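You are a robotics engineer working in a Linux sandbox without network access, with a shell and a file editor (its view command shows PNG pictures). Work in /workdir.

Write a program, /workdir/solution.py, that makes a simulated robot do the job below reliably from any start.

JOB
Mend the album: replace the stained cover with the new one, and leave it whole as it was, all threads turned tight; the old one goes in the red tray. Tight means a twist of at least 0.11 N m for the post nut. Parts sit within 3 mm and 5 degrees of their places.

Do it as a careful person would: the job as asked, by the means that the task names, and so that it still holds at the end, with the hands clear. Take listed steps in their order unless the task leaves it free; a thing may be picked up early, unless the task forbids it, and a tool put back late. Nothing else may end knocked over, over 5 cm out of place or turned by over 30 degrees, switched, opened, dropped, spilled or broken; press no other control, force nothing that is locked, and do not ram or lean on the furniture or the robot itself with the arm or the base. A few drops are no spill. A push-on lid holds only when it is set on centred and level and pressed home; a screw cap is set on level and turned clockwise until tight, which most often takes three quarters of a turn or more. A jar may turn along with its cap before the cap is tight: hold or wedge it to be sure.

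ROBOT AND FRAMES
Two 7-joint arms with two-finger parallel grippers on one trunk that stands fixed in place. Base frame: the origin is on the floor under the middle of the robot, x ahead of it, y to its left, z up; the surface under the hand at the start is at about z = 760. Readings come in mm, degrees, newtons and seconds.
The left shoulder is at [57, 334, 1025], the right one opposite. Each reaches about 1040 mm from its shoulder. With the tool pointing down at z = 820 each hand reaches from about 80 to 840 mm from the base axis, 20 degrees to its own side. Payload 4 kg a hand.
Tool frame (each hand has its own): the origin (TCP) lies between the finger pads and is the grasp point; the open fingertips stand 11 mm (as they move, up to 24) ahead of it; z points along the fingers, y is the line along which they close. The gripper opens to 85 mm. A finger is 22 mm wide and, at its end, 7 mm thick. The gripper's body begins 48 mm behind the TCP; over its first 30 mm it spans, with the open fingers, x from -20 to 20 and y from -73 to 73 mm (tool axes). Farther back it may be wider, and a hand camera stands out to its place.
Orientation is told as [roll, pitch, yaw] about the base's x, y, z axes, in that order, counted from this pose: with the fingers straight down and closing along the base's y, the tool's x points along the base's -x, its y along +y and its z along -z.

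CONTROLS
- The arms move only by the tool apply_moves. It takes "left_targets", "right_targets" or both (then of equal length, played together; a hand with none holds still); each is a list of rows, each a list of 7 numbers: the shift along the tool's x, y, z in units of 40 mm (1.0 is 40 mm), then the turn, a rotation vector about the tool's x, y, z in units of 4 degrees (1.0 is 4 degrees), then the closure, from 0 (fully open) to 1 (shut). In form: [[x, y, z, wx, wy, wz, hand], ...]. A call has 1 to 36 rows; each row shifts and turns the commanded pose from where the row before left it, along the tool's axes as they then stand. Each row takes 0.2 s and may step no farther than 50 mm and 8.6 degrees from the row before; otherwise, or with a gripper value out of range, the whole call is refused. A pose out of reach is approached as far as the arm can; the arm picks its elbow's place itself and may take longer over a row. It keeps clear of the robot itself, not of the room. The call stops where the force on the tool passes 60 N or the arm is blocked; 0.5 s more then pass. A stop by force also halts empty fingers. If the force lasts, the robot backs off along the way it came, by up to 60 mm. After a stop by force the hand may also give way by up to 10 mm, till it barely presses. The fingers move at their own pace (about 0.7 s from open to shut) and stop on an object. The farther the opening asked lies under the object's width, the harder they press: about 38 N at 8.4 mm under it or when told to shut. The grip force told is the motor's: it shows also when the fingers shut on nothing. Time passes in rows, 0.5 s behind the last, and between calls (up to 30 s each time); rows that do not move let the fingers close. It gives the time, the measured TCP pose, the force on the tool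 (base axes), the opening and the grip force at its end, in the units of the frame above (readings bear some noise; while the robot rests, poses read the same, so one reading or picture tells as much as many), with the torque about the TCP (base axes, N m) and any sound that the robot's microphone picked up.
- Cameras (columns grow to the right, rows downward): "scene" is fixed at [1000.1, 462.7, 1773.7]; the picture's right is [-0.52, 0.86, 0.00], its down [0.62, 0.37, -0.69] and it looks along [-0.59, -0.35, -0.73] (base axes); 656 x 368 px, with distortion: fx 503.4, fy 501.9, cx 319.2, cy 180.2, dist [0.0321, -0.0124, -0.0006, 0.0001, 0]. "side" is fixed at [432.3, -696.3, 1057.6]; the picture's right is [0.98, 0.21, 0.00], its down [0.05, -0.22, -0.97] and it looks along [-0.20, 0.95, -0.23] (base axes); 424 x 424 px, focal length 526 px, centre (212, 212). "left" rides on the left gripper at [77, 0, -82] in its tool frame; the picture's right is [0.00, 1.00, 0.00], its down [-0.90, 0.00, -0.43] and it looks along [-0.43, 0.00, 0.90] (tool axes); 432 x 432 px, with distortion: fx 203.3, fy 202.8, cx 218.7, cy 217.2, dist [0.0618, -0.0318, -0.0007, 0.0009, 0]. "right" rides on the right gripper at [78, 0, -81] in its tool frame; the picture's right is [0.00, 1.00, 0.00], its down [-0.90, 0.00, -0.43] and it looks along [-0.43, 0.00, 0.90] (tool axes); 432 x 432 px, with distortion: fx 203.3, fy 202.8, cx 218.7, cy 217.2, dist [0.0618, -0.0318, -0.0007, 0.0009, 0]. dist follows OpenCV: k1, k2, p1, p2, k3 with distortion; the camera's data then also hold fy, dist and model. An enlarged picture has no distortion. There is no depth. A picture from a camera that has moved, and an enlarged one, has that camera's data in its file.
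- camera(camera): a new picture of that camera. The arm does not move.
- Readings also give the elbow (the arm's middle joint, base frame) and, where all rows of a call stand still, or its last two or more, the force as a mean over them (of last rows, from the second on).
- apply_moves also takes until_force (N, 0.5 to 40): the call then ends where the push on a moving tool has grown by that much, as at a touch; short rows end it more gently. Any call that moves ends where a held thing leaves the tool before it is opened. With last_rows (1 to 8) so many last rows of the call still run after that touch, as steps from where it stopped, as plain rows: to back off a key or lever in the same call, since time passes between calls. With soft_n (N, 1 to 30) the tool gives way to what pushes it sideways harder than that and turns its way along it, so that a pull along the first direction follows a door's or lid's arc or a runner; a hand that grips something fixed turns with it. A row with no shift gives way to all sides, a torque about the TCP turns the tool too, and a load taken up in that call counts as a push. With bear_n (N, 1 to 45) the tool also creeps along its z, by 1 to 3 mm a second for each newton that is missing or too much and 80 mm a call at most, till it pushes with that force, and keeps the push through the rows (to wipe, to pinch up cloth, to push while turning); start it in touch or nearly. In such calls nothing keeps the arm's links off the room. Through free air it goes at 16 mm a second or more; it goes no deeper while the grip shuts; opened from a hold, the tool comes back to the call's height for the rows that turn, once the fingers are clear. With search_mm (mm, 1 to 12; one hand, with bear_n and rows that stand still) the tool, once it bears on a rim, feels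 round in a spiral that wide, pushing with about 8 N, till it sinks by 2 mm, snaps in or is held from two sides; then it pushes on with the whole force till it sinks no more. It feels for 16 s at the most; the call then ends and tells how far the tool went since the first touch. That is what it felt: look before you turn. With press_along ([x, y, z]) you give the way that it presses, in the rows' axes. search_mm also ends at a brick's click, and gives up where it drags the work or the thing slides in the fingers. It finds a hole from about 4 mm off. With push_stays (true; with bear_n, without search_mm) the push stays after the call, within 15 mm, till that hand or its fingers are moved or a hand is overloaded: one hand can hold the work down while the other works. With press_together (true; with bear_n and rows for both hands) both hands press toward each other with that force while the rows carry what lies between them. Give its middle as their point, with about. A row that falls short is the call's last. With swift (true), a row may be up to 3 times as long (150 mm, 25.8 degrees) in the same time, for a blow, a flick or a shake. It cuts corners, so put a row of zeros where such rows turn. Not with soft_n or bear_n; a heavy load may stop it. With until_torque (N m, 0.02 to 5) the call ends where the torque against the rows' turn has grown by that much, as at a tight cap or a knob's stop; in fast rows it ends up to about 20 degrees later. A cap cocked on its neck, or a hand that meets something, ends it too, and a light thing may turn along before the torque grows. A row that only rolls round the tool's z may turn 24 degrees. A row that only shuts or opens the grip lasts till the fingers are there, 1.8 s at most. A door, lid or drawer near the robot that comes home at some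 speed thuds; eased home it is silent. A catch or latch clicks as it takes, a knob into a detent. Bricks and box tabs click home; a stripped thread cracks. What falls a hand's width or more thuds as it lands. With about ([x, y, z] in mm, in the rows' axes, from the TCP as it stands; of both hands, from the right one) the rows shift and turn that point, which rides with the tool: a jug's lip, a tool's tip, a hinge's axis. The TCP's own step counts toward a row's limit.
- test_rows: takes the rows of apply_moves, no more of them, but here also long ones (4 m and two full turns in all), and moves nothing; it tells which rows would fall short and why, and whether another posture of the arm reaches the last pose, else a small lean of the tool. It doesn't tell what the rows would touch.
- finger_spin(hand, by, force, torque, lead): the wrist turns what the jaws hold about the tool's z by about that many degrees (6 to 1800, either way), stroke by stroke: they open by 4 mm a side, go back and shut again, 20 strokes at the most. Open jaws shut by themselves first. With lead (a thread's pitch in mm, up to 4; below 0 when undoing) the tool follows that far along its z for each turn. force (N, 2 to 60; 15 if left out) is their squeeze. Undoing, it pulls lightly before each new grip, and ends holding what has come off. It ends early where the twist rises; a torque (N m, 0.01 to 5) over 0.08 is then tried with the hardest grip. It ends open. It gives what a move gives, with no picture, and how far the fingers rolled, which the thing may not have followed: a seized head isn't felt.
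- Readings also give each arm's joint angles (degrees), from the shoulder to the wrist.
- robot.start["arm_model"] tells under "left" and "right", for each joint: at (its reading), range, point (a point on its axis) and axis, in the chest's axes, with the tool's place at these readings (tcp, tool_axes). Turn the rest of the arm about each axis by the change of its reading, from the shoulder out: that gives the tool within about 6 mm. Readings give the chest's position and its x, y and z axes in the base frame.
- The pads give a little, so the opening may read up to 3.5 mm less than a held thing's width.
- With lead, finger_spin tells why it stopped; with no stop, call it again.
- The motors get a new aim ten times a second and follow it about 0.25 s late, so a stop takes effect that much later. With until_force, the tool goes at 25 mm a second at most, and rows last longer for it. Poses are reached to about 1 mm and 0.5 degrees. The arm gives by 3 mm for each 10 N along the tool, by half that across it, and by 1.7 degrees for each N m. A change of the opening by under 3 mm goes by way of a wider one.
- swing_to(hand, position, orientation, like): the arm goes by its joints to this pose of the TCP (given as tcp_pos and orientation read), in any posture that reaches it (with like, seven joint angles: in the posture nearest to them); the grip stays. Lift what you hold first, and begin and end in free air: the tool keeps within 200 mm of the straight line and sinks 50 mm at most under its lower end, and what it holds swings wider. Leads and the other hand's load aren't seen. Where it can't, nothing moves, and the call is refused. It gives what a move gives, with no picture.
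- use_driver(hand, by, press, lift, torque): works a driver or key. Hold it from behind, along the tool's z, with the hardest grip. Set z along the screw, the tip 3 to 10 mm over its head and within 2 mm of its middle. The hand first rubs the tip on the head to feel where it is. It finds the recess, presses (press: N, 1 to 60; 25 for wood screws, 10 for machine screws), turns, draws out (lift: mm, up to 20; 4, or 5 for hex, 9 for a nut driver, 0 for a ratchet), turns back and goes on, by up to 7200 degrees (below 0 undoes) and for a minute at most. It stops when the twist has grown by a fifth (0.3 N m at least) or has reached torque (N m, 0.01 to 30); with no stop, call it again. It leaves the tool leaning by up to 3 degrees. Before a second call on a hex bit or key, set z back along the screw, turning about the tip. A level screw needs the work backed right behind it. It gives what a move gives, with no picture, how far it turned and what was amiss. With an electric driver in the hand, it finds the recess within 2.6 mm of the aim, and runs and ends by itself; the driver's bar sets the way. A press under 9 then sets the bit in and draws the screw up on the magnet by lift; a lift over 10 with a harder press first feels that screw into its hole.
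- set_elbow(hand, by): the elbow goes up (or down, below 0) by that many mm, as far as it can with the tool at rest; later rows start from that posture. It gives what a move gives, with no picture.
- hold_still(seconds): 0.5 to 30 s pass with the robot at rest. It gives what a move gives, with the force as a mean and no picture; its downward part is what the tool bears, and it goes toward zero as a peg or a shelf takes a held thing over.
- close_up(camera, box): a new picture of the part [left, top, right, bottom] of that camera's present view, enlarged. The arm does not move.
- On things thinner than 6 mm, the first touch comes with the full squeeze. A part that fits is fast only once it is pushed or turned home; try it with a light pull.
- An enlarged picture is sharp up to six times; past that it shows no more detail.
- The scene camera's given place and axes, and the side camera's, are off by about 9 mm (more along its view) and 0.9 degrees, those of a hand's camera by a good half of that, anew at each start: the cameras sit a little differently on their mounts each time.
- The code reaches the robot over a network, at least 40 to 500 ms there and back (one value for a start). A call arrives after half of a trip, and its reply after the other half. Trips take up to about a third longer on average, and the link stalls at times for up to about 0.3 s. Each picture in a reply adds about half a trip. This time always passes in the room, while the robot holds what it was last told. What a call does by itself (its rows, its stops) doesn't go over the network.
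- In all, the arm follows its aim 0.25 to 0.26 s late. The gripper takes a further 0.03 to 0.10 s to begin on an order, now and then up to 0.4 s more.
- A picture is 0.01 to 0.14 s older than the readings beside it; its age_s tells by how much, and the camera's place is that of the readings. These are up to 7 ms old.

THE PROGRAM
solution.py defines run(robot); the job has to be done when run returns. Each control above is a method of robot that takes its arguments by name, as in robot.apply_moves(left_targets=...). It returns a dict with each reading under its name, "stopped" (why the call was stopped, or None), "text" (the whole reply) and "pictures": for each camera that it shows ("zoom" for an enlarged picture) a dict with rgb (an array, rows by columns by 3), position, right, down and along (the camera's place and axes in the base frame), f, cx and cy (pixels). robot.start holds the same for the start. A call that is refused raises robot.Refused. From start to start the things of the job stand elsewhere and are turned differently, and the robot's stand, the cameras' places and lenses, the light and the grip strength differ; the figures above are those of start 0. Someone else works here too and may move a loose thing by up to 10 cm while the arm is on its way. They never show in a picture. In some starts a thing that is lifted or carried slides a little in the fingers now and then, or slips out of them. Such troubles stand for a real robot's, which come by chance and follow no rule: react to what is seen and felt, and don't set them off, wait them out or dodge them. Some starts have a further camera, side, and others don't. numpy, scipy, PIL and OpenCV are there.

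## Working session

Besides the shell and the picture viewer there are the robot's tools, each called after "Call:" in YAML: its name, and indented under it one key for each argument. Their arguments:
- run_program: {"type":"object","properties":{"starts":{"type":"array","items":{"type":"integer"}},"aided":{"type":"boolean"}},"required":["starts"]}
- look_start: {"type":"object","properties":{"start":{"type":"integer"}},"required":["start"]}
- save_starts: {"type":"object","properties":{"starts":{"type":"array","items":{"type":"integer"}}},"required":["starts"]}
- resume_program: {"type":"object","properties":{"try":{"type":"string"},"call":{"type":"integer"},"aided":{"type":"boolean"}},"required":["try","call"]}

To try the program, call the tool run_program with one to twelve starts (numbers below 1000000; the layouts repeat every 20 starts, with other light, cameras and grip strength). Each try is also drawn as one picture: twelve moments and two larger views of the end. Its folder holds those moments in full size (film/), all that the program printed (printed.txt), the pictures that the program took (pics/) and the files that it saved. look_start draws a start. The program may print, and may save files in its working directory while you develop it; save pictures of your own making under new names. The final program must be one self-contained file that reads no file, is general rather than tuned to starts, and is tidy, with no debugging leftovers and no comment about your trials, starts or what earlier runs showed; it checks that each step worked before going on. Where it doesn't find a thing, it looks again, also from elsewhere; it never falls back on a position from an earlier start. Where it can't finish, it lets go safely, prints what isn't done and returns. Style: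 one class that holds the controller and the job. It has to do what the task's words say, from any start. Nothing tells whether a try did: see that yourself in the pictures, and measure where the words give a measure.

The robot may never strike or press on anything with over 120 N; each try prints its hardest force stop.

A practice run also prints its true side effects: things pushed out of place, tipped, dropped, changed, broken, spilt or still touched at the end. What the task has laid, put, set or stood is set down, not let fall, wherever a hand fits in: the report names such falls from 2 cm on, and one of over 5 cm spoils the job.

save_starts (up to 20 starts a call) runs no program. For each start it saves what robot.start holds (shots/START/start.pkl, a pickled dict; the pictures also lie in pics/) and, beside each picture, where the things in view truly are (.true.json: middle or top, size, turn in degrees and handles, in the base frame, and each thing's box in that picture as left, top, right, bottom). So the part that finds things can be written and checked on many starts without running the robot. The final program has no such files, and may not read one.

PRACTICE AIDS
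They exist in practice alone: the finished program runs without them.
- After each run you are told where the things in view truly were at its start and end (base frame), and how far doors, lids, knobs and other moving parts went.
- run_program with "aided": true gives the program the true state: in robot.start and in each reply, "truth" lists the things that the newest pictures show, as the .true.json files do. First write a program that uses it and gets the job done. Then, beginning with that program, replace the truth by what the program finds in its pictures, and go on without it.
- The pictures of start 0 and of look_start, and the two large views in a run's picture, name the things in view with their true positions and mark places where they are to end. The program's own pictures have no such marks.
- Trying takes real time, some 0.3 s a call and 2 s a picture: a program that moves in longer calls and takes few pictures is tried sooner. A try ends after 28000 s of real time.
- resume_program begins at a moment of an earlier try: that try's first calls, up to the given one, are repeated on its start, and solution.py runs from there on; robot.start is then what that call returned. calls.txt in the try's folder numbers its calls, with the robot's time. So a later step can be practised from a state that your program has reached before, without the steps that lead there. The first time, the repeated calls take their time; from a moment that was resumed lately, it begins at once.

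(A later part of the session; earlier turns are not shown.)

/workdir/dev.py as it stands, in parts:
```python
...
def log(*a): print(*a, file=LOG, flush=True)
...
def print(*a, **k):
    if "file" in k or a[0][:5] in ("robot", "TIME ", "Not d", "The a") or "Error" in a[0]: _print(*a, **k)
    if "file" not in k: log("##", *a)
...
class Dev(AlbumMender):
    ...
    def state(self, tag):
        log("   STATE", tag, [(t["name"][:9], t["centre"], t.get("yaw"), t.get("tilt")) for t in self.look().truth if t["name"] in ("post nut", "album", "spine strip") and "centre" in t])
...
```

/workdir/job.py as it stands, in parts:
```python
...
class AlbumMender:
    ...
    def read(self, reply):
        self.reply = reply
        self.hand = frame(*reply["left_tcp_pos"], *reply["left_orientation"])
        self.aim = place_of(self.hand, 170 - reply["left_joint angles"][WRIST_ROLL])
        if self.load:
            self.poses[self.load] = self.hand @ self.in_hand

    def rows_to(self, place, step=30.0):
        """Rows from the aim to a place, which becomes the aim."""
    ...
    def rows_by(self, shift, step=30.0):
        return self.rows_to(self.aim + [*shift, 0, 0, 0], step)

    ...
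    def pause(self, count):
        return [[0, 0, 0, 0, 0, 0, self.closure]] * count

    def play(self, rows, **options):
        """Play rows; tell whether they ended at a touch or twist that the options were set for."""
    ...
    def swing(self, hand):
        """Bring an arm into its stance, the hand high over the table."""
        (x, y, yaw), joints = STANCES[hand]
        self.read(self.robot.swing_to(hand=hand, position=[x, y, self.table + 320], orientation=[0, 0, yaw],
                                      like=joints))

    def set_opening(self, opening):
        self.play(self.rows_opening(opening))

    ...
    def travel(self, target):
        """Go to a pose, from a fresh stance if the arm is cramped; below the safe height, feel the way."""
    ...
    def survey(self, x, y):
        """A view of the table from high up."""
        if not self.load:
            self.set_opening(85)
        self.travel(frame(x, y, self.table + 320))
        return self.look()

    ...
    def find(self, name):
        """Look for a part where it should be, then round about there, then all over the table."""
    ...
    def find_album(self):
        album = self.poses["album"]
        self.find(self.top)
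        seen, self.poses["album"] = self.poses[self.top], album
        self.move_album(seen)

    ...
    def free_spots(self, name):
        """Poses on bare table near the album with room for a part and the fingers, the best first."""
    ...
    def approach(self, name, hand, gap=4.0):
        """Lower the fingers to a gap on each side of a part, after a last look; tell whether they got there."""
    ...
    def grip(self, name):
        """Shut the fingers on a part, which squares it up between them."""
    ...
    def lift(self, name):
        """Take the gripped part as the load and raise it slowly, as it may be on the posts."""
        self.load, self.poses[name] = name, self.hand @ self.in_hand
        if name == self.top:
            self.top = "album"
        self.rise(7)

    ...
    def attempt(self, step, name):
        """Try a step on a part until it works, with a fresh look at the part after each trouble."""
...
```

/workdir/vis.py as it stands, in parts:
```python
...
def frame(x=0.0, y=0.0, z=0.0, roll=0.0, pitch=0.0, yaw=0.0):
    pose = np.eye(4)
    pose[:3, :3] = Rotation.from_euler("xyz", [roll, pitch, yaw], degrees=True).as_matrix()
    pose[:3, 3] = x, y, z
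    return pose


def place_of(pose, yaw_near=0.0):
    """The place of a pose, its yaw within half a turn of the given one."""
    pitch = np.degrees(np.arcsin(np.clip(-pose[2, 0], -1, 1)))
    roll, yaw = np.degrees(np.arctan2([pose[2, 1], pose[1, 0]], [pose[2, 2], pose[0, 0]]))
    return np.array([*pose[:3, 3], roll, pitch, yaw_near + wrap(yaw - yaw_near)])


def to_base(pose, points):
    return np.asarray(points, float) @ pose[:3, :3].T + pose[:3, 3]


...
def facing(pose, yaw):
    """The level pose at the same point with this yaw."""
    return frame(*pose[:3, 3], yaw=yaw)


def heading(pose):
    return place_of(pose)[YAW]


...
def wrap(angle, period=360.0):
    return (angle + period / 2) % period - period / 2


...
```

```bash
cd /workdir && sed -n 431,850p job.py
```

```text
    def lift(self, name):
        """Take the gripped part as the load and raise it slowly, as it may be on the posts."""
        self.load, self.poses[name] = name, self.hand @ self.in_hand
        if name == self.top:
            self.top = "album"
        self.rise(7)

    def pick(self, name):
        """Lift a loose part; first right it if it lies wrong, and pull it clear if it is hemmed in."""
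        for _ in range(TRIES):
            hand, room = self.best_grasp(name, self.poses[name])
            spots = self.free_spots(name) if toppled(name, self.poses[name]) else None
            if name == "strip" and lean(self.poses[name]) > 65:
                self.knock_over(name)
            elif room < -1 or not self.approach(name, hand, 4.0 if room > 2 else 2.2):
                self.pull_clear(name)
            elif spots:
                self.turn_over(name, spots)
            else:
                self.grip(name)
                self.lift(name)
                return
            self.unsure.add(name)
            self.find(name)
        raise LookupError(f"no hold is found on the {name}")

    def way_out(self, name):
        """The slide that gives the fingers the most room at a part; short and unhindered if it can be."""
        pose, options = self.poses[name], []
        body = to_base(pose, fill(PARTS[name].boxes, 8))
        if not toppled(name, pose):   # once off what it leans on, it lies level
            pose = frame(*pose[:2, 3], body[:, Z].min(), yaw=heading(pose))
        body[:, Z] = np.maximum(body[:, Z], body[:, Z].min() + 3)
        for turn in range(0, 360, 20):
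            cost = 0.0
            for length in range(10, 101, 10):
                shift = to_base(frame(yaw=turn), [length, 0, 0])
                end = body.mean(0) + shift
                cost += 0.1 + 0.5 * max(0, -self.clearance(body + shift, name))
                cost += 0.3 * (max(0, self.front_edge() + 10 - end[X])
                               + max(0, np.linalg.norm(end[:2] - SHOULDER) - REACH))
                room = self.best_grasp(name, moved(pose, *shift))[1]
                options.append((room - cost, shift * (length + 6) / length))
                if room >= 4 or cost > 10:
                    break
        return max(options, key=lambda option: option[0])[1]

    def pull_clear(self, name):
        """Slide a part, under the shut fingertips, away from what keeps the fingers from it."""
        if self.on_album(name):
            raise RuntimeError(f"the fingers do not get down beside the {name}")
        print(f"No room at the {name}; pulling it clear.")
        self.rise()
        shift, middle = self.way_out(name), to_base(self.poses[name], middle_of(PARTS[name]))
        hand, _ = self.roomiest(name, [frame(*middle, yaw=yaw) @ frame(offset, 0, TIP + 3)
                                       for offset, yaw in grid((0, 6, -6), range(0, 360, 15))], 0)
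        self.set_opening(0)
        self.travel(moved(hand, z=17))
        self.feel_down(27, 27)
        self.play(self.pause(3) + self.rows_by(shift, 4), bear_n=5)
        self.rise()

    def knock_over(self, name):
        """Tip the strip off its edge with the shut fingertips, toward the side with more room."""
        print(f"The {name} stands on edge; laying it flat.")
        middle = facing(self.poses[name] @ frame(*middle_of(PARTS[name])), heading(self.poses[name]))
        lying = fill(PARTS[name].boxes, 8) - (0, 12, 6)
        side = max((middle, middle @ frame(yaw=180)), key=lambda way: self.clearance(to_base(way, lying), name))
        hand, room = self.roomiest(name, [side @ frame(offset, 13, TIP + 4) for offset in ALONG_SPINE], 0)
        if room < 0:
            self.pull_clear(name)
            return
        self.set_opening(0)
        self.travel(hand)
        self.settle(hand, 1.0)
        self.play(self.rows_by(-15 * side[:3, Y], 2) + self.pause(2))
        self.rise()

    def turn_over(self, name, spots):
        """Lift a toppled nut and set it down with the hand leaning so as to turn it toward upright."""
        print(f"The {name} has toppled; turning it over.")
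        self.grip(name)
        pitch = min(55.0, abs(np.degrees(np.arctan2(self.in_hand[X, Z], self.in_hand[Z, Z]))))
        from_middle = frame(*-to_base(self.in_hand, NUT_MIDDLE))
        hands = [kept_above(frame(*spot[:2, 3], self.table + 11, pitch=pitch, yaw=yaw) @ from_middle, self.table)
                 for spot in spots for yaw in sideways_yaws(spot[:3, 3])]
        self.home = self.roomiest(name, hands, NUT.width + 8)[0] @ self.in_hand
        self.lift(name)
        self.set_down()

    def set_down(self):
        """Lay the load at its home."""
        name = self.load
        target = self.home @ np.linalg.inv(self.in_hand)
        above = moved(target, z=POST_TOP + 10 + self.table - to_base(self.home, corners_of(PARTS[name]))[:, Z].min())
        self.travel(above)
        self.settle(above, 1.5)
        self.feel_down(self.aim[Z] - target[Z, 3] + 8, 14)
        if self.aim[Z] > target[Z, 3] + 9:
            raise RuntimeError(f"something lies where the {name} is to go")
        self.release(name)

    def set_down_elsewhere(self):
        if self.load.endswith("cover") or toppled(self.load, self.in_hand):
            self.feel_down(self.aim[Z] - self.table - TIP + 8, 60)
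            self.release(self.load)
        else:
            self.home = self.free_spots(self.load)[0]
            self.set_down()

    def let_go(self):
        """After trouble: set down what is held, at its home or else where it can be, and lift the hand."""
        for way in (self.set_down, self.set_down_elsewhere):
            try:
                if self.load:
                    way()
            except (RuntimeError, self.robot.Refused) as trouble:
                print(f"While setting down: {trouble}.")
        self.load = None
        if self.closure == 1:
            self.play(self.rows_easing() + self.rows_opening(self.reply["left_opening"] + 8))
        self.rise(10)

    def lower_on_posts(self, seat, tolerance):
        """Lower the load's holes over the posts, circling if it catches; tell whether it reached its seat."""
        above = frame(*seat[:2, 3], self.table + POST_TOP + 3, yaw=heading(seat))
        self.travel(moved(above, z=7) @ np.linalg.inv(self.in_hand))
        self.sight_load()
        self.settle(above @ np.linalg.inv(self.in_hand), 0.3)
        self.feel_down(self.poses[self.load][Z, 3] - seat[Z, 3] + 3, 40)
        for radius in (0.0, 1.0, 2.0):
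            circle = [to_base(frame(yaw=turn), [radius, 0, 0]) for turn in range(0, 361, 45) if radius]
            steps = np.diff([np.zeros(3), *circle, np.zeros(3)], axis=0)
            self.play([row for step in steps for row in self.rows_by(step)] + self.pause(4), bear_n=3.5)
            if -4 < self.poses[self.load][Z, 3] - seat[Z, 3] < tolerance:
                return True
        return False

    # ----- the nuts -----

    def nut_height(self, name):
        return self.poses[name][Z, 3] - self.table

    def count_stroke(self, name, rise):
        self.poses[name][Z, 3] = self.table + np.clip(self.nut_height(name) + rise, STRIP_TOP, THREAD_TOP)

    def nut_grasp(self, name, yaw):
        return moved(facing(self.poses[name], yaw), z=NUT.hold)

    def reach_nut(self, name, yaw):
        if not self.approach(name, self.nut_grasp(name, yaw)):
            raise RuntimeError(f"the fingers do not get down beside the {name}")

    def take_hold(self, name):
        """See the nut between the open fingers, centre them on it and grip it."""
        if not self.recognise(name):
            raise RuntimeError(f"the {name} is no longer between the fingers")
        self.settle(self.nut_grasp(name, self.aim[YAW]), 0.6)
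        self.grip(name)

    def wind_back(self, yaw):
        """Open the fingers, lift them clear of the strip, and roll the hand back for the next stroke."""
        self.play(self.rows_easing() + self.rows_opening(NUT.width + 8) + self.rows_up(3) + self.rows_twisting(yaw))

    def is_threaded(self):
        """Whether a light pull on the gripped nut meets the album's weight; if so, ease it back."""
        self.play(self.rows_easing() + self.rows_up(4.5, 2.5) + self.pause(6))
        threaded = self.reply["left_mean force"][Z] < -1.4
        if threaded:
            self.play(self.rows_up(-4.5, 1.5))
        return threaded

    def barely_on(self, name):
        return self.nut_height(name) > THREAD_TOP - 1.2

    def unscrew(self, name):
        """Turn a nut off its post, stroke by stroke, and lift it."""
        self.reach_nut(name, STROKE_CCW if self.barely_on(name) else STROKE_CW)
        if self.barely_on(name):   # if caught in the thread's very end, it only comes off after a turn inward
            self.take_hold(name)
            if not self.is_threaded():
                self.lift(name)
                return
            self.play(self.rows_twisting(STROKE_CW, 8.2), bear_n=7, until_torque=0.2)
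            self.count_stroke(name, -STROKE_RISE)
            self.wind_back(STROKE_CW)
        for _ in range(14):
            self.take_hold(name)
            if self.nut_height(name) < STRIP_TOP + 0.6:
                self.play(self.rows_twisting(self.aim[YAW] + 30, 6), bear_n=9)
            self.play(self.rows_twisting(STROKE_CCW))
            self.count_stroke(name, STROKE_RISE)
            if self.barely_on(name) and not self.is_threaded():
                self.lift(name)
                return
            self.wind_back(STROKE_CW)
        raise RuntimeError(f"the {name} does not come off")

    def gauge_nut(self, name):
        """Rest the held nut on the strip, to feel how low it sits in the fingers."""
        spot = facing(self.poses["album"] @ frame(0.3 * SEATS[name][X, 3], 0, STRIP_TOP), STROKE_CCW)
        self.travel(moved(spot, z=9) @ np.linalg.inv(self.in_hand))
        if not self.feel_down(13, 13):
            raise RuntimeError("the strip is not felt")
        self.play(self.pause(4), bear_n=3)
        self.in_hand = moved(self.in_hand, z=STRIP_TOP - self.nut_height(name))
        self.read(self.reply)

    def start_nut(self, name):
        """Seat the held nut on its post and turn it onto the thread; tell whether it took."""
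        self.find_album()
        spot = facing(self.poses["album"] @ frame(SEATS[name][X, 3]), STROKE_CCW)
        self.stand_over(spot[:3, 3] + [0, 0, POST_TOP], STROKE_CCW)
        seat = moved(self.sight_posts(spot, [0], STRIP_TOP), z=THREAD_TOP)
        self.gauge_nut(name)
        if not self.lower_on_posts(seat, 1.0) and not self.is_threaded():
            return False
        self.load, self.poses[name] = None, seat
        axis = (FLIP @ self.in_hand[:3, 3]).tolist()
        self.play(self.rows_twisting(STROKE_CW, 8.2), bear_n=7, until_torque=0.2, about=axis)
        if not self.is_threaded():
            self.lift(name)
            return False
        self.count_stroke(name, -STROKE_RISE)
        self.wind_back(STROKE_CCW)
        return True

    def holds_twist(self):
        """Whether two small further turns meet the twist of a tight nut."""
        twists = []
        for _ in range(2):
            self.play(self.rows_twisting(self.aim[YAW] - 4, 2.5), bear_n=9)
            twists.append(self.reply["left_torque"][Z])
        return np.mean(twists) >= TIGHT

    def tighten(self, name):
        """Turn a nut down, stroke by stroke, until it is tight; the push keeps the album from turning."""
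        for _ in range(14):
            self.take_hold(name)
            rate = 24.0 if self.nut_height(name) > STRIP_TOP + 1.8 else 8.2
            if self.play(self.rows_twisting(STROKE_CW, rate), bear_n=9, until_torque=0.22) and self.holds_twist():
                self.release(name)
                return
            self.count_stroke(name, STROKE_RISE * (self.aim[YAW] - STROKE_CCW) / (STROKE_CCW - STROKE_CW))
            self.wind_back(STROKE_CCW)
        raise RuntimeError(f"the {name} does not get tight")

    # ----- the steps of the job -----

    def touch_table(self):
        spot = self.free_spots("near nut")[0]
        self.set_opening(0)
        self.travel(moved(spot, z=140))
        if not self.feel_down(140 - TIP + 50, 62):
            raise RuntimeError("the table is not felt")
        self.play(self.pause(5), bear_n=3)
        self.table = self.hand[Z, 3] - TIP
        self.rise()

    def calibrate(self):
        """Learn how the camera sits from four views of the old cover; tell whether they agree."""
        part, pose, views = PARTS[self.top], self.poses[self.top], []
        self.set_opening(85)
        for turn, height, aside in ((0, 160, 50), (0, 120, -50), (100, 190, 0), (190, 130, 0)):
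            self.stand_over(to_base(pose, middle_of(part)), heading(pose) + turn, height, aside)
            views.append(self.look(to_base(pose, corners_of(part) * [1.2, 1.2, 1])))
        seen = [fit([view], part.edges, pose, (8, 8, 10, 1, 1, 3))[0] for view in views]
        mount = self.mount
        for _ in range(3):
            matches = [match(view, part.edges, shown, 2.5) for view, shown in zip(views, seen)]
            pose, error = solve(views, matches, pose, (20, 20, 0, 0, 0, 10), (8, 8, 8, 1, 1, 1))
            mount, seen, views = mount @ error, [pose] * len(views), [corrected(view, error) for view in views]
        agreed = min(agreement(view, part.edges, pose) for view in views)
        if agreed < 0.7 or likeness(views[0], part, pose) < part.likeness:
            return False
        self.mount = mount
        self.move_album(pose)
        return True

    def get_ready(self, name):
        """Find the album by its cover, feel the table's height, and learn how the camera sits."""
        self.swing("right")
        self.swing("left")
        for guess in self.sightings(name):
            self.poses.clear()
            self.move_album(guess)
            self.touch_table()
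            self.move_album(guess)
            if self.calibrate():
                return
        raise LookupError("the album is nowhere to be seen")

    def find_supply(self, name):
        self.find(name)
        self.poses["cover rest"] = moved(self.poses[name], z=-12)

    def take_off(self, name):
        """Take a nut or the strip off the posts and lay it on the table."""
        spot = self.free_spots(name)[0]
        self.find_album()
        self.find(name)
        if PARTS[name] is NUT and self.on_album(name):
            self.unscrew(name)
        else:
            self.pick(name)
        self.home = spot
        self.set_down()
        self.find(name)
        if self.poses[name][Z, 3] > self.table + 3 or lean(self.poses[name]) > 5:
            raise RuntimeError(f"the {name} does not lie on the table")

    def in_tray(self, name):
        x, y, z = abs(to_local(self.poses["tray"], to_base(self.poses[name], corners_of(PARTS[name])))).max(0)
        return x < 95 and y < 75 and z < TRAY_FLOOR + 14

    def discard(self, name):
        """See to it that the old cover lies in the tray."""
        self.find("tray")
        if self.top == name:
            self.find_album()
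        else:
            self.find(name)
        if name in self.fallen or not self.in_tray(name):
            self.fallen.discard(name)
            self.pick(name)
            self.home = self.poses["tray"] @ IN_TRAY
            self.find("tray")
            self.home = self.poses["tray"] @ IN_TRAY
            self.sight_load()
            self.set_down()
            self.find(name)
        if not self.in_tray(name):
            raise RuntimeError(f"the {name} does not lie in the tray")

    def put_on(self, name):
        """Lay the new cover or the strip over the posts."""
        self.find(name)
        self.pick(name)
        foot = SEATS[name][Z, 3]
        for _ in range(3):
            self.find_album()
            self.move_album(self.sight_posts(self.poses["album"], [-POST_X, POST_X], foot))
            if self.lower_on_posts(self.poses["album"] @ SEATS[name], 3.0):
                break
            self.rise(7)
        else:
            raise RuntimeError(f"the {name} does not go over the posts")
        self.release(name)
        self.find(name)
        under = frame(*self.poses[name][:2, 3], self.table, yaw=heading(self.poses[name]))
        posts = self.sight_posts(under, [-POST_X, POST_X], foot + PARTS[name].boxes[-1][-1])
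        self.top = "new cover"
        self.move_album(posts)

    def screw_on(self, name):
        """Put a nut on its post and turn it tight."""
        self.find_album()
        self.find(name)
        if self.on_album(name) and self.barely_on(name):
            self.take_off(name)
        if self.on_album(name):
            self.reach_nut(name, STROKE_CCW)
        else:
            self.pick(name)
            if not any(self.start_nut(name) for _ in range(2)):
                raise RuntimeError(f"the {name} does not take the thread")
        self.tighten(name)
        if self.nut_height(name) > STRIP_TOP + 1.5:
            self.take_off(name)
            raise RuntimeError(f"the {name} jammed before it was down")

    def check_album(self, name):
        self.find_album()
        for nut in ("near nut", "far nut"):
            self.find(nut)
            if not self.on_album(nut):
                raise RuntimeError(f"the {nut} is not on the {name}")

    def attempt(self, step, name):
        """Try a step on a part until it works, with a fresh look at the part after each trouble."""
        tries = TRIES
        while tries > 0:
            try:
                step(name)
                return True
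            except (RuntimeError, LookupError, ValueError, self.robot.Refused) as trouble:
                print(f"Trouble: {trouble}.")
                tries -= TRIES / 2 if isinstance(trouble, LookupError) else 1
                self.unsure.add(name)
                with contextlib.suppress(RuntimeError, self.robot.Refused):
                    self.let_go()
        return False

    def mend(self):
        steps = [("find", self.get_ready, "stained cover"),
                 ("find", self.find, "tray"),
                 ("find", self.find_supply, "new cover"),
                 ("take off", self.take_off, "near nut"),
                 ("take off", self.take_off, "far nut"),
                 ("take off", self.take_off, "strip"),
                 ("discard", self.discard, "stained cover"),
                 ("put on", self.put_on, "new cover"),
                 ("put on", self.put_on, "strip"),
                 ("screw on", self.screw_on, "near nut"),
                 ("screw on", self.screw_on, "far nut"),
                 ("check", self.discard, "stained cover"),
                 ("check", self.check_album, "album")]
        while steps and self.attempt(*steps[0][1:]):
            steps.pop(0)
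        with contextlib.suppress(RuntimeError, self.robot.Refused):
            self.travel(frame(*OUTLOOKS[0], self.table + 300))
        undone = "; ".join(f"{verb} the {name}" for verb, _, name in steps)
        print(f"Not done: {undone}." if undone else "The album is mended.")


def run(robot):
    AlbumMender(robot).mend()
```

```bash
cd /workdir && cat dev.py; for f in x2 x3 x4 x5; do echo "--- $f"; cat $f.py; done; cat lg; cat tl.py; cat off2.py
```

```text
# ---- development wrapper (not part of the final program) ----
import pickle, time, sys, traceback
np.set_printoptions(precision=1, suppress=True, linewidth=200)
_fit, _fit_postures = fit, fit_postures
LOG = open("log.txt", "w")
def log(*a): print(*a, file=LOG, flush=True)
_print = print
def print(*a, **k):
    if "file" in k or a[0][:5] in ("robot", "TIME ", "Not d", "The a") or "Error" in a[0]: _print(*a, **k)
    if "file" not in k: log("##", *a)
NM = {"strip": "spine strip", "near nut": "post nut", "far nut": "post nut", "tray": "red tray"}
QUIET = [0]
def report(tag, views, name, pose, p, q):
    e = ""
    c = [t for v in views for t in v.truth if t["name"] == NM.get(name, name) and "centre" in t]
    if c:
        mid = to_base(p, middle_of(PARTS[name])); t = min(c, key=lambda t: np.linalg.norm(np.array(t["centre"]) - mid))
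        e = f"err {mid - t['centre']} yaw {wrap(heading(p) - t.get('yaw', 0) - 90):.1f} tilt {t.get('tilt')}"
    log(f"      {tag} v{[v.n for v in views]} {name} q={q:.2f} {place_of(p)} moved {place_of(np.linalg.inv(pose) @ p)} {e}" + (f" lean {lean(p):.0f}" if lean(p) > 2 else ""))
def fit(views, edges, pose, spreads):
    p, q = _fit(views, edges, pose, spreads)
    if not QUIET[0]: report("fit", views, next((n for n, t in PARTS.items() if getattr(t, "edges", None) is edges), "posts"), pose, p, q)
    return p, q
def fit_postures(views, part, spot, table):
    QUIET[0] = 1; p, q = _fit_postures(views, part, spot, table); QUIET[0] = 0
    report("fit", views, next((n for n, t in PARTS.items() if t is part), "strip"), spot, p @ ON_EDGE if part is STRIP_ON_EDGE else p, q); return p, q
class Dev(AlbumMender):
    n = 0; depth = 0; calls = 0; faults = {}; rng = np.random.default_rng(0)
    def look(self, points=None):
        v = super().look(points); Dev.n += 1; v.n = Dev.n; v.truth = self.robot.last.get("truth", [])
        pic = self.robot.last["pictures"]["zoom"]
        pickle.dump(dict(pic=pic, hand=v.hand, mount=self.mount, opening=v.opening, load=(self.in_hand, self.load), truth=v.truth, poses=dict(self.poses), table=self.table), open(f"v{v.n:03d}.pkl", "wb"))
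        return v
    def state(self, tag):
        log("   STATE", tag, [(t["name"][:9], t["centre"], t.get("yaw"), t.get("tilt")) for t in self.look().truth if t["name"] in ("post nut", "album", "spine strip") and "centre" in t])
    def drop_now(self, rows):
        k = int(self.rng.integers(1, len(rows))); name = self.load; self.load = None
        cl = float(np.clip(0.99 - (PARTS[name].width + 12) / 88.5, 0, 1))
        self.read(self.robot.apply_moves(left_targets=np.array((rows[:k] + [r[:6] + [cl] for r in (rows[k:] + self.pause(3))[:3]])[-36:]).tolist()))
        self.play(self.pause(3)); self.unsure.add(name); self.fallen.add(name)
        raise RuntimeError(f"INJECTED drop of the {name} at {self.aim[:3].round()}")
    def play(self, rows, **o):
        if self.load and not o and 4 < len(rows) < 34 and self.faults.get(self.load, 0) > 0 and sys._getframe(1).f_code.co_name in ("fly", "rise") and self.rng.random() < self.chance:
            self.faults[self.load] -= 1; self.drop_now(rows)
        if self.reply["t"] > getattr(self, "limit", 1500): raise KeyboardInterrupt
        try: return super().play(rows, **o)
        finally:
            r = self.reply; Dev.calls += 1
            if o or r["stopped"] or "reach" in r["text"] or sys._getframe(1).f_code.co_name == "is_threaded" and len(rows) > 6:
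                log(f"      play t={r['t']} {len(rows)} {({k: v for k, v in o.items() if k != 'about'})} {self.aim} F{r.get('left_mean force', r['left_contact_force'])} T{r['left_torque'][2]} op {r['left_opening']} {(r['stopped'] or '')[-50:]} {'REACH' if 'reach' in r['text'] else ''}")
    def settle(self, target, tol):
        c = Dev.calls; super().settle(target, tol)
        log(f"      settle {tol} n={Dev.calls - c} {np.round(place_of(target, self.aim[YAW]) - self.aim, 2).tolist()}")
def traced(name):
    f = getattr(Dev, name)
    def g(self, *a, **k):
        if name == "best_grasp" and sys._getframe(1).f_code.co_name != "pick": return f(self, *a, **k)
        log("  " * Dev.depth + f"{name} {[x for x in a if isinstance(x, str)]} t={self.reply['t']}"); Dev.depth += 1
        try:
            r = f(self, *a, **k)
            if name == "best_grasp": log("  " * Dev.depth + f"clearance {r[1]:.1f} {place_of(r[0])}")
            elif name == "free_spots": log("  " * Dev.depth + f"spot {place_of(r[0])}")
            elif name == "gauge_nut": log("  " * Dev.depth + f"in hand {self.in_hand[:3, 3]}")
            elif r is not None: log("  " * Dev.depth + f"{name} -> {place_of(r) if isinstance(r, np.ndarray) and r.shape == (4, 4) else r}")
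            if name == "swing": log("   joints", self.reply[a[0] + "_joint angles"], self.reply[a[0] + "_elbow"], self.reply["stopped"])
            if name == "calibrate": log("table", self.table, "mount", place_of(self.mount), "right", self.reply["right_joint angles"], self.reply["right_elbow"])
            return r
        finally: Dev.depth -= 1
    setattr(Dev, name, g)
for _n in "get_ready touch_table calibrate find_supply take_off discard put_on screw_on check_album unscrew start_nut tighten is_threaded pick set_down let_go free_spots examine best_grasp lower_on_posts pull_clear turn_over gauge_nut way_out swing knock_over".split(): traced(_n)
class Tap:
    def __init__(s, r): s.r = r; s.start = r.start if "left" in r.start.get("pictures", {}) else r.camera(camera="left"); s.Refused = r.Refused
    def __getattr__(s, n): return getattr(s.r, n)
    def close_up(s, **k): s.last = s.r.close_up(**k); return s.last
STARTS = np.array([[461,288,1056],[469,275,1074],[433,329,1090],[443,123,1044],[488,393,1058],[494,226,1014],[547,393,1003],[472,414,1062],[505,371,1097],[442,126,1065],[525,281,1019],[472,270,1104],[489,388,1029],[522,347,1002],[415,197,1111],[483,250,1042],[486,243,1041],[508,193,1008],[506,198,1048],[486,242,1061]])
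def run(robot):
    t = time.time(); m = Dev(Tap(robot)); k = int(np.linalg.norm(STARTS - robot.start["left_tcp_pos"], axis=1).argmin()); log("layout", k, robot.start["left_tcp_pos"])
    m.rng = np.random.default_rng(int(m.robot.start["pictures"]["left"]["rgb"].sum()))
    try: experiment(m, k)
    except KeyboardInterrupt: print("TIME LIMIT")
    except Exception: print(traceback.format_exc()[-300:])
    print("robot time", m.reply["t"], "real", round(time.time() - t), "views", Dev.n, "calls", Dev.calls)
--- x2
def experiment(m, k):
    m.park_right_hand()
    J = lambda: np.round(m.reply["left_joint angles"]).astype(int).tolist()
    if k == 0: log([(j["range"]) for j in m.robot.start["arm_model"]["left"]["joints"]] if "joints" in m.robot.start["arm_model"]["left"] else m.robot.start["arm_model"]["left"])
    P = [(440, 80), (490, 190), (340, 250), (560, 0), (330, 20)][k]
    p = np.r_[P, 880]
    def go(tag, pose):
        m.travel(pose); e = place_of(np.linalg.inv(pose) @ m.hand)
        log(tag, place_of(pose, 135)[3:], J(), np.round(m.reply["left_elbow"]), "" if abs(e).max() < 2 else f"MISS {e} {m.reply['text'][:260]}")
    go("start", frame(*p)); j0 = m.reply["left_joint angles"]
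    out = np.degrees(np.arctan2(*(p[:2] - SHOULDER)[::-1]))
    for side in (90, 270):
        for pitch in (-40, 55):
            go("level", frame(*p, yaw=out + side)); go("lean ", frame(*p, pitch=pitch, yaw=out + side)); go("back ", frame(*p, yaw=0)); go("turn ", frame(*p, yaw=268))
            t = m.reply["t"]
            try:
                m.read(m.robot.swing_to(hand="left", position=p.tolist(), orientation=[0, 0, 0], like=j0)); log("swing", J(), round(m.reply["t"] - t, 1), m.aim)
            except m.robot.Refused as e: log("refused", e)
--- x3
def experiment(m, k):
    m.chance = 0.4
    m.faults = [{"strip": 2}, {"stained cover": 1, "new cover": 1}, {"strip": 1, "new cover": 1}][k % 3]
    m.mend(); m.state("end")
--- x4
def experiment(m, k):
    print("robot start", m.reply["left_joint angles"], m.reply["right_joint angles"])
    for h in ("right", "left"):
        m.swing(h); print("robot", h, m.reply["t"], m.reply[h + "_joint angles"], m.reply[h + "_elbow"], m.reply["stopped"])
    out = []
    for x, y, z, yaw in [(420, -130, 1080, 0), (400, -290, 910, 0), (330, -200, 910, 90), (500, -130, 910, 180), (480, -190, 850, 0), (620, 100, 850, 268), (300, 0, 850, -20), (400, -100, 850, 268), (330, 20, 1080, 0), (450, 400, 850, 0)]:
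        ok = m.fly(np.array([x, y, z, 0, 0, yaw], float)); out.append((int(ok), np.round(m.reply["left_elbow"][:2]).astype(int).tolist()))
    print("robot", out)
--- x5
def experiment(m, k):
    m.limit = m.reply["t"] + 700
    m.state("begin")
    m.attempt(m.get_ready, "stained cover"); m.attempt(m.find, "tray"); m.attempt(m.find_supply, "new cover")
    for n, p in (("near nut", (428, 100)), ("far nut", (491, 63)), ("strip", (444, 45))):
        m.poses[n] = frame(*p, m.table); m.unsure.add(n)
    for n in ("near nut", "far nut"): m.attempt(m.find, n)
    m.attempt(m.take_off, "strip"); m.state("end")
#!/bin/bash
# lg run from to
sed -n "$2,$3p" runs/$1/log.txt | grep -v hand/picture | sed -E "s/ +/ /g; s/\[ /[/g; s/ moved \[[^]]*\]//; s/ tilt (0|None)//; s/'//g; s/ -?0\. -?0\. / /g; s/es on the row.*//; s/until_/u/g" | cut -c1-150
import sys,re,pickle,numpy as np,os
run=sys.argv[1]; d=f'runs/{run}'
last={}; seen=set(); ctx=[]; 
lines=open(d+'/log.txt').read().splitlines()
buf=[]
for i,l in enumerate(lines):
    s=re.sub(' +',' ',l.strip())
    m=re.match(r"(\w+) \[(.*)\] t=([\d.]+)",s)
    if m and m[1] in 'take_off discard put_on screw_on check_album unscrew start_nut tighten pick set_down let_go examine'.split():
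        buf.append(f"{m[1]}{'('+m[2].strip(chr(39))+')' if m[2] and l[0]!=' ' else ''}@{i+1}")
    if s.startswith('##'): buf.append(f"[{s[3:70]}]@{i+1}")
    m=re.match(r"fit v\[(.*?)\]",s)
    if m:
        n=int(m[1].split(',')[-1])
        if n in seen: continue
        seen.add(n)
        tr=pickle.load(open(f'{d}/v{n:03d}.pkl','rb'))['truth']
        for t in tr:
            if t['name'] in ('album','red tray','cover rest','cover board','blank board') and 'centre' in t and t['name']!='blank board':
                p=np.array([*t['centre'][:2],t.get('yaw',0)]); o=last.setdefault(t['name'],p)
                dy=(p[2]-o[2]+180)%360-180
                if np.linalg.norm((p-o)[:2])>8 or abs(dy)>8:
                    print(' '.join(buf)); buf=[]
                    print(f"   -> v{n}@{i+1} {t['name']} by {(p-o)[:2]} {dy:.0f}deg"); last[t['name']]=p
print(' '.join(buf))
from vis import *
import pickle,glob,time,os
np.set_printoptions(precision=2,suppress=True,linewidth=220)
NM={'strip':'spine strip','near nut':'post nut','far nut':'post nut','tray':'red tray'}
def V(run,n):
    d=pickle.load(open(f'runs/{run}/v{n:03d}.pkl','rb')); ih,nm=d['load']
    v=make_view(d['pic'],d['mount'],d['hand'],d['opening'],(ih,PARTS[nm]) if nm else None); v.truth=d['truth']; v.poses=d['poses']; v.table=d['table']; v.n=n; return v
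def true(v,name,p=None):
    p=v.hand[:2,3] if p is None else p
    t=min([t for t in v.truth if t['name']==NM.get(name,name) and 'centre' in t],key=lambda t:np.linalg.norm(np.array(t['centre'][:2])-p))
    return frame(*t['centre'][:2],t['foot_top_z'][0],yaw=t['yaw']+90)@frame(y=43 if 'cover' in name or name=='album' else 0)
def diff(a,b): return place_of(np.linalg.inv(b)@a)
def draw(v,items,sc=1):
    im=cv2.resize((v.rgb*255).astype('u1'),None,fx=sc,fy=sc,interpolation=cv2.INTER_CUBIC)
    for e,p in items:
        pts,n,px,w=match(v,e,p,3.); s=v.focal/np.linalg.norm(p[:3,3]-v.camera[:3,3])
        for u,q,ww in zip(project(v,to_base(p,pts)),px,w):
            cv2.circle(im,tuple(int(x) for x in ((u+.5)*sc-.5)*8),10,(0,255,0) if ww>.15 and np.linalg.norm(u-q)<max(1,.3*s) else (255,0,255),-1,cv2.LINE_AA,3)
    return im[:,:,::-1]
def mosaic(ims,cols,sz,out='t.png'):
    ims=[cv2.resize(np.ascontiguousarray(i),(sz,sz),interpolation=cv2.INTER_AREA) for i in ims]
    while len(ims)%cols: ims.append(np.zeros_like(ims[0]))
    cv2.imwrite(out,np.vstack([np.hstack(ims[i:i+cols]) for i in range(0,len(ims),cols)]))
```

```bash
cd /workdir && cat > x6.py <<'EOF'
def rmove(m, place, closure, **o):
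    kc, r = m.closure, m.reply
    m.aim = place_of(frame(*r["right_tcp_pos"], *r["right_orientation"]), place[5]); m.closure = closure
    rows = m.rows_to(np.array(place, float), 3 if o else 20) + m.pause(4); m.closure = kc
    for i in range(0, len(rows), 36):
        m.read(m.robot.apply_moves(right_targets=np.array(rows[i:i + 36]).tolist(), **o))
        if m.reply["stopped"]: break
    log("   right", place, m.reply["right_tcp_pos"], m.reply["right_opening"], m.reply["stopped"])
def stand_on_edge(m, k):
    spot = m.free_spots("strip")[0]
    m.find_album(); m.find("strip")
    if k % 2: spot = m.poses["album"] @ frame(0, 36, 0)
    m.approach("strip", m.poses["strip"] @ frame(-25, 0, 25.2)); m.grip("strip"); m.lift("strip")
    m.travel(frame(400, 80, 960)); m.play(m.rows_to(np.array([400, 80, 960, -80, 0, 0.])) + m.pause(3))
    mid = to_base(m.poses["strip"], [45, 0, 3]); log("   handover", m.aim, mid)
    rmove(m, [*mid[:2], mid[2] + 90, 0, 0, 0], 0.7); rmove(m, [*mid[:2], mid[2] + 18, 0, 0, 0], 0.7); rmove(m, [*mid[:2], mid[2] + 18, 0, 0, 0], 0.9)
    m.load = None; m.set_opening(40); rmove(m, [*mid[:2], mid[2] + 18, 0, 0, 0], 1.0)
    m.play(m.rows_by((0, 150, 0)) + m.rows_to(np.array([400, 380, 1000, 0, 0, 0.])))
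    yaw = wrap(heading(spot) + 45, 180) - 45; p = to_base(facing(spot, yaw), [45, 0, 0])
    rmove(m, [*p[:2], m.table + 110, 0, 0, yaw], 1.0); rmove(m, [*p[:2], m.table + 45, 0, 0, yaw], 1.0); rmove(m, [*p[:2], m.table + 22, 0, 0, yaw], 1.0, until_force=3)
    q = m.reply["right_tcp_pos"]; rmove(m, [*q, 0, 0, yaw], 0.83); rmove(m, [*q[:2], m.table + 200, 0, 0, yaw], 0.83)
    m.swing("right"); m.swing("left"); m.poses["strip"] = facing(spot, yaw); m.unsure.add("strip")
def experiment(m, k):
    m.limit = 1300; m.chance = 0.6
    for s in [(m.get_ready, "stained cover"), (m.find, "tray"), (m.find_supply, "new cover"), (m.take_off, "near nut"), (m.take_off, "far nut")]: m.attempt(*s)
    if k < 6: stand_on_edge(m, k); m.survey(450, 50); m.state("stood")
    else: m.faults = {"strip": 3}
    print("robot ok", m.attempt(m.take_off, "strip")); m.state("end")
EOF
cat vis.py job.py dev.py x6.py > solution.py && python -c "import ast;ast.parse(open('solution.py').read())"
```

```text
(no output)
```

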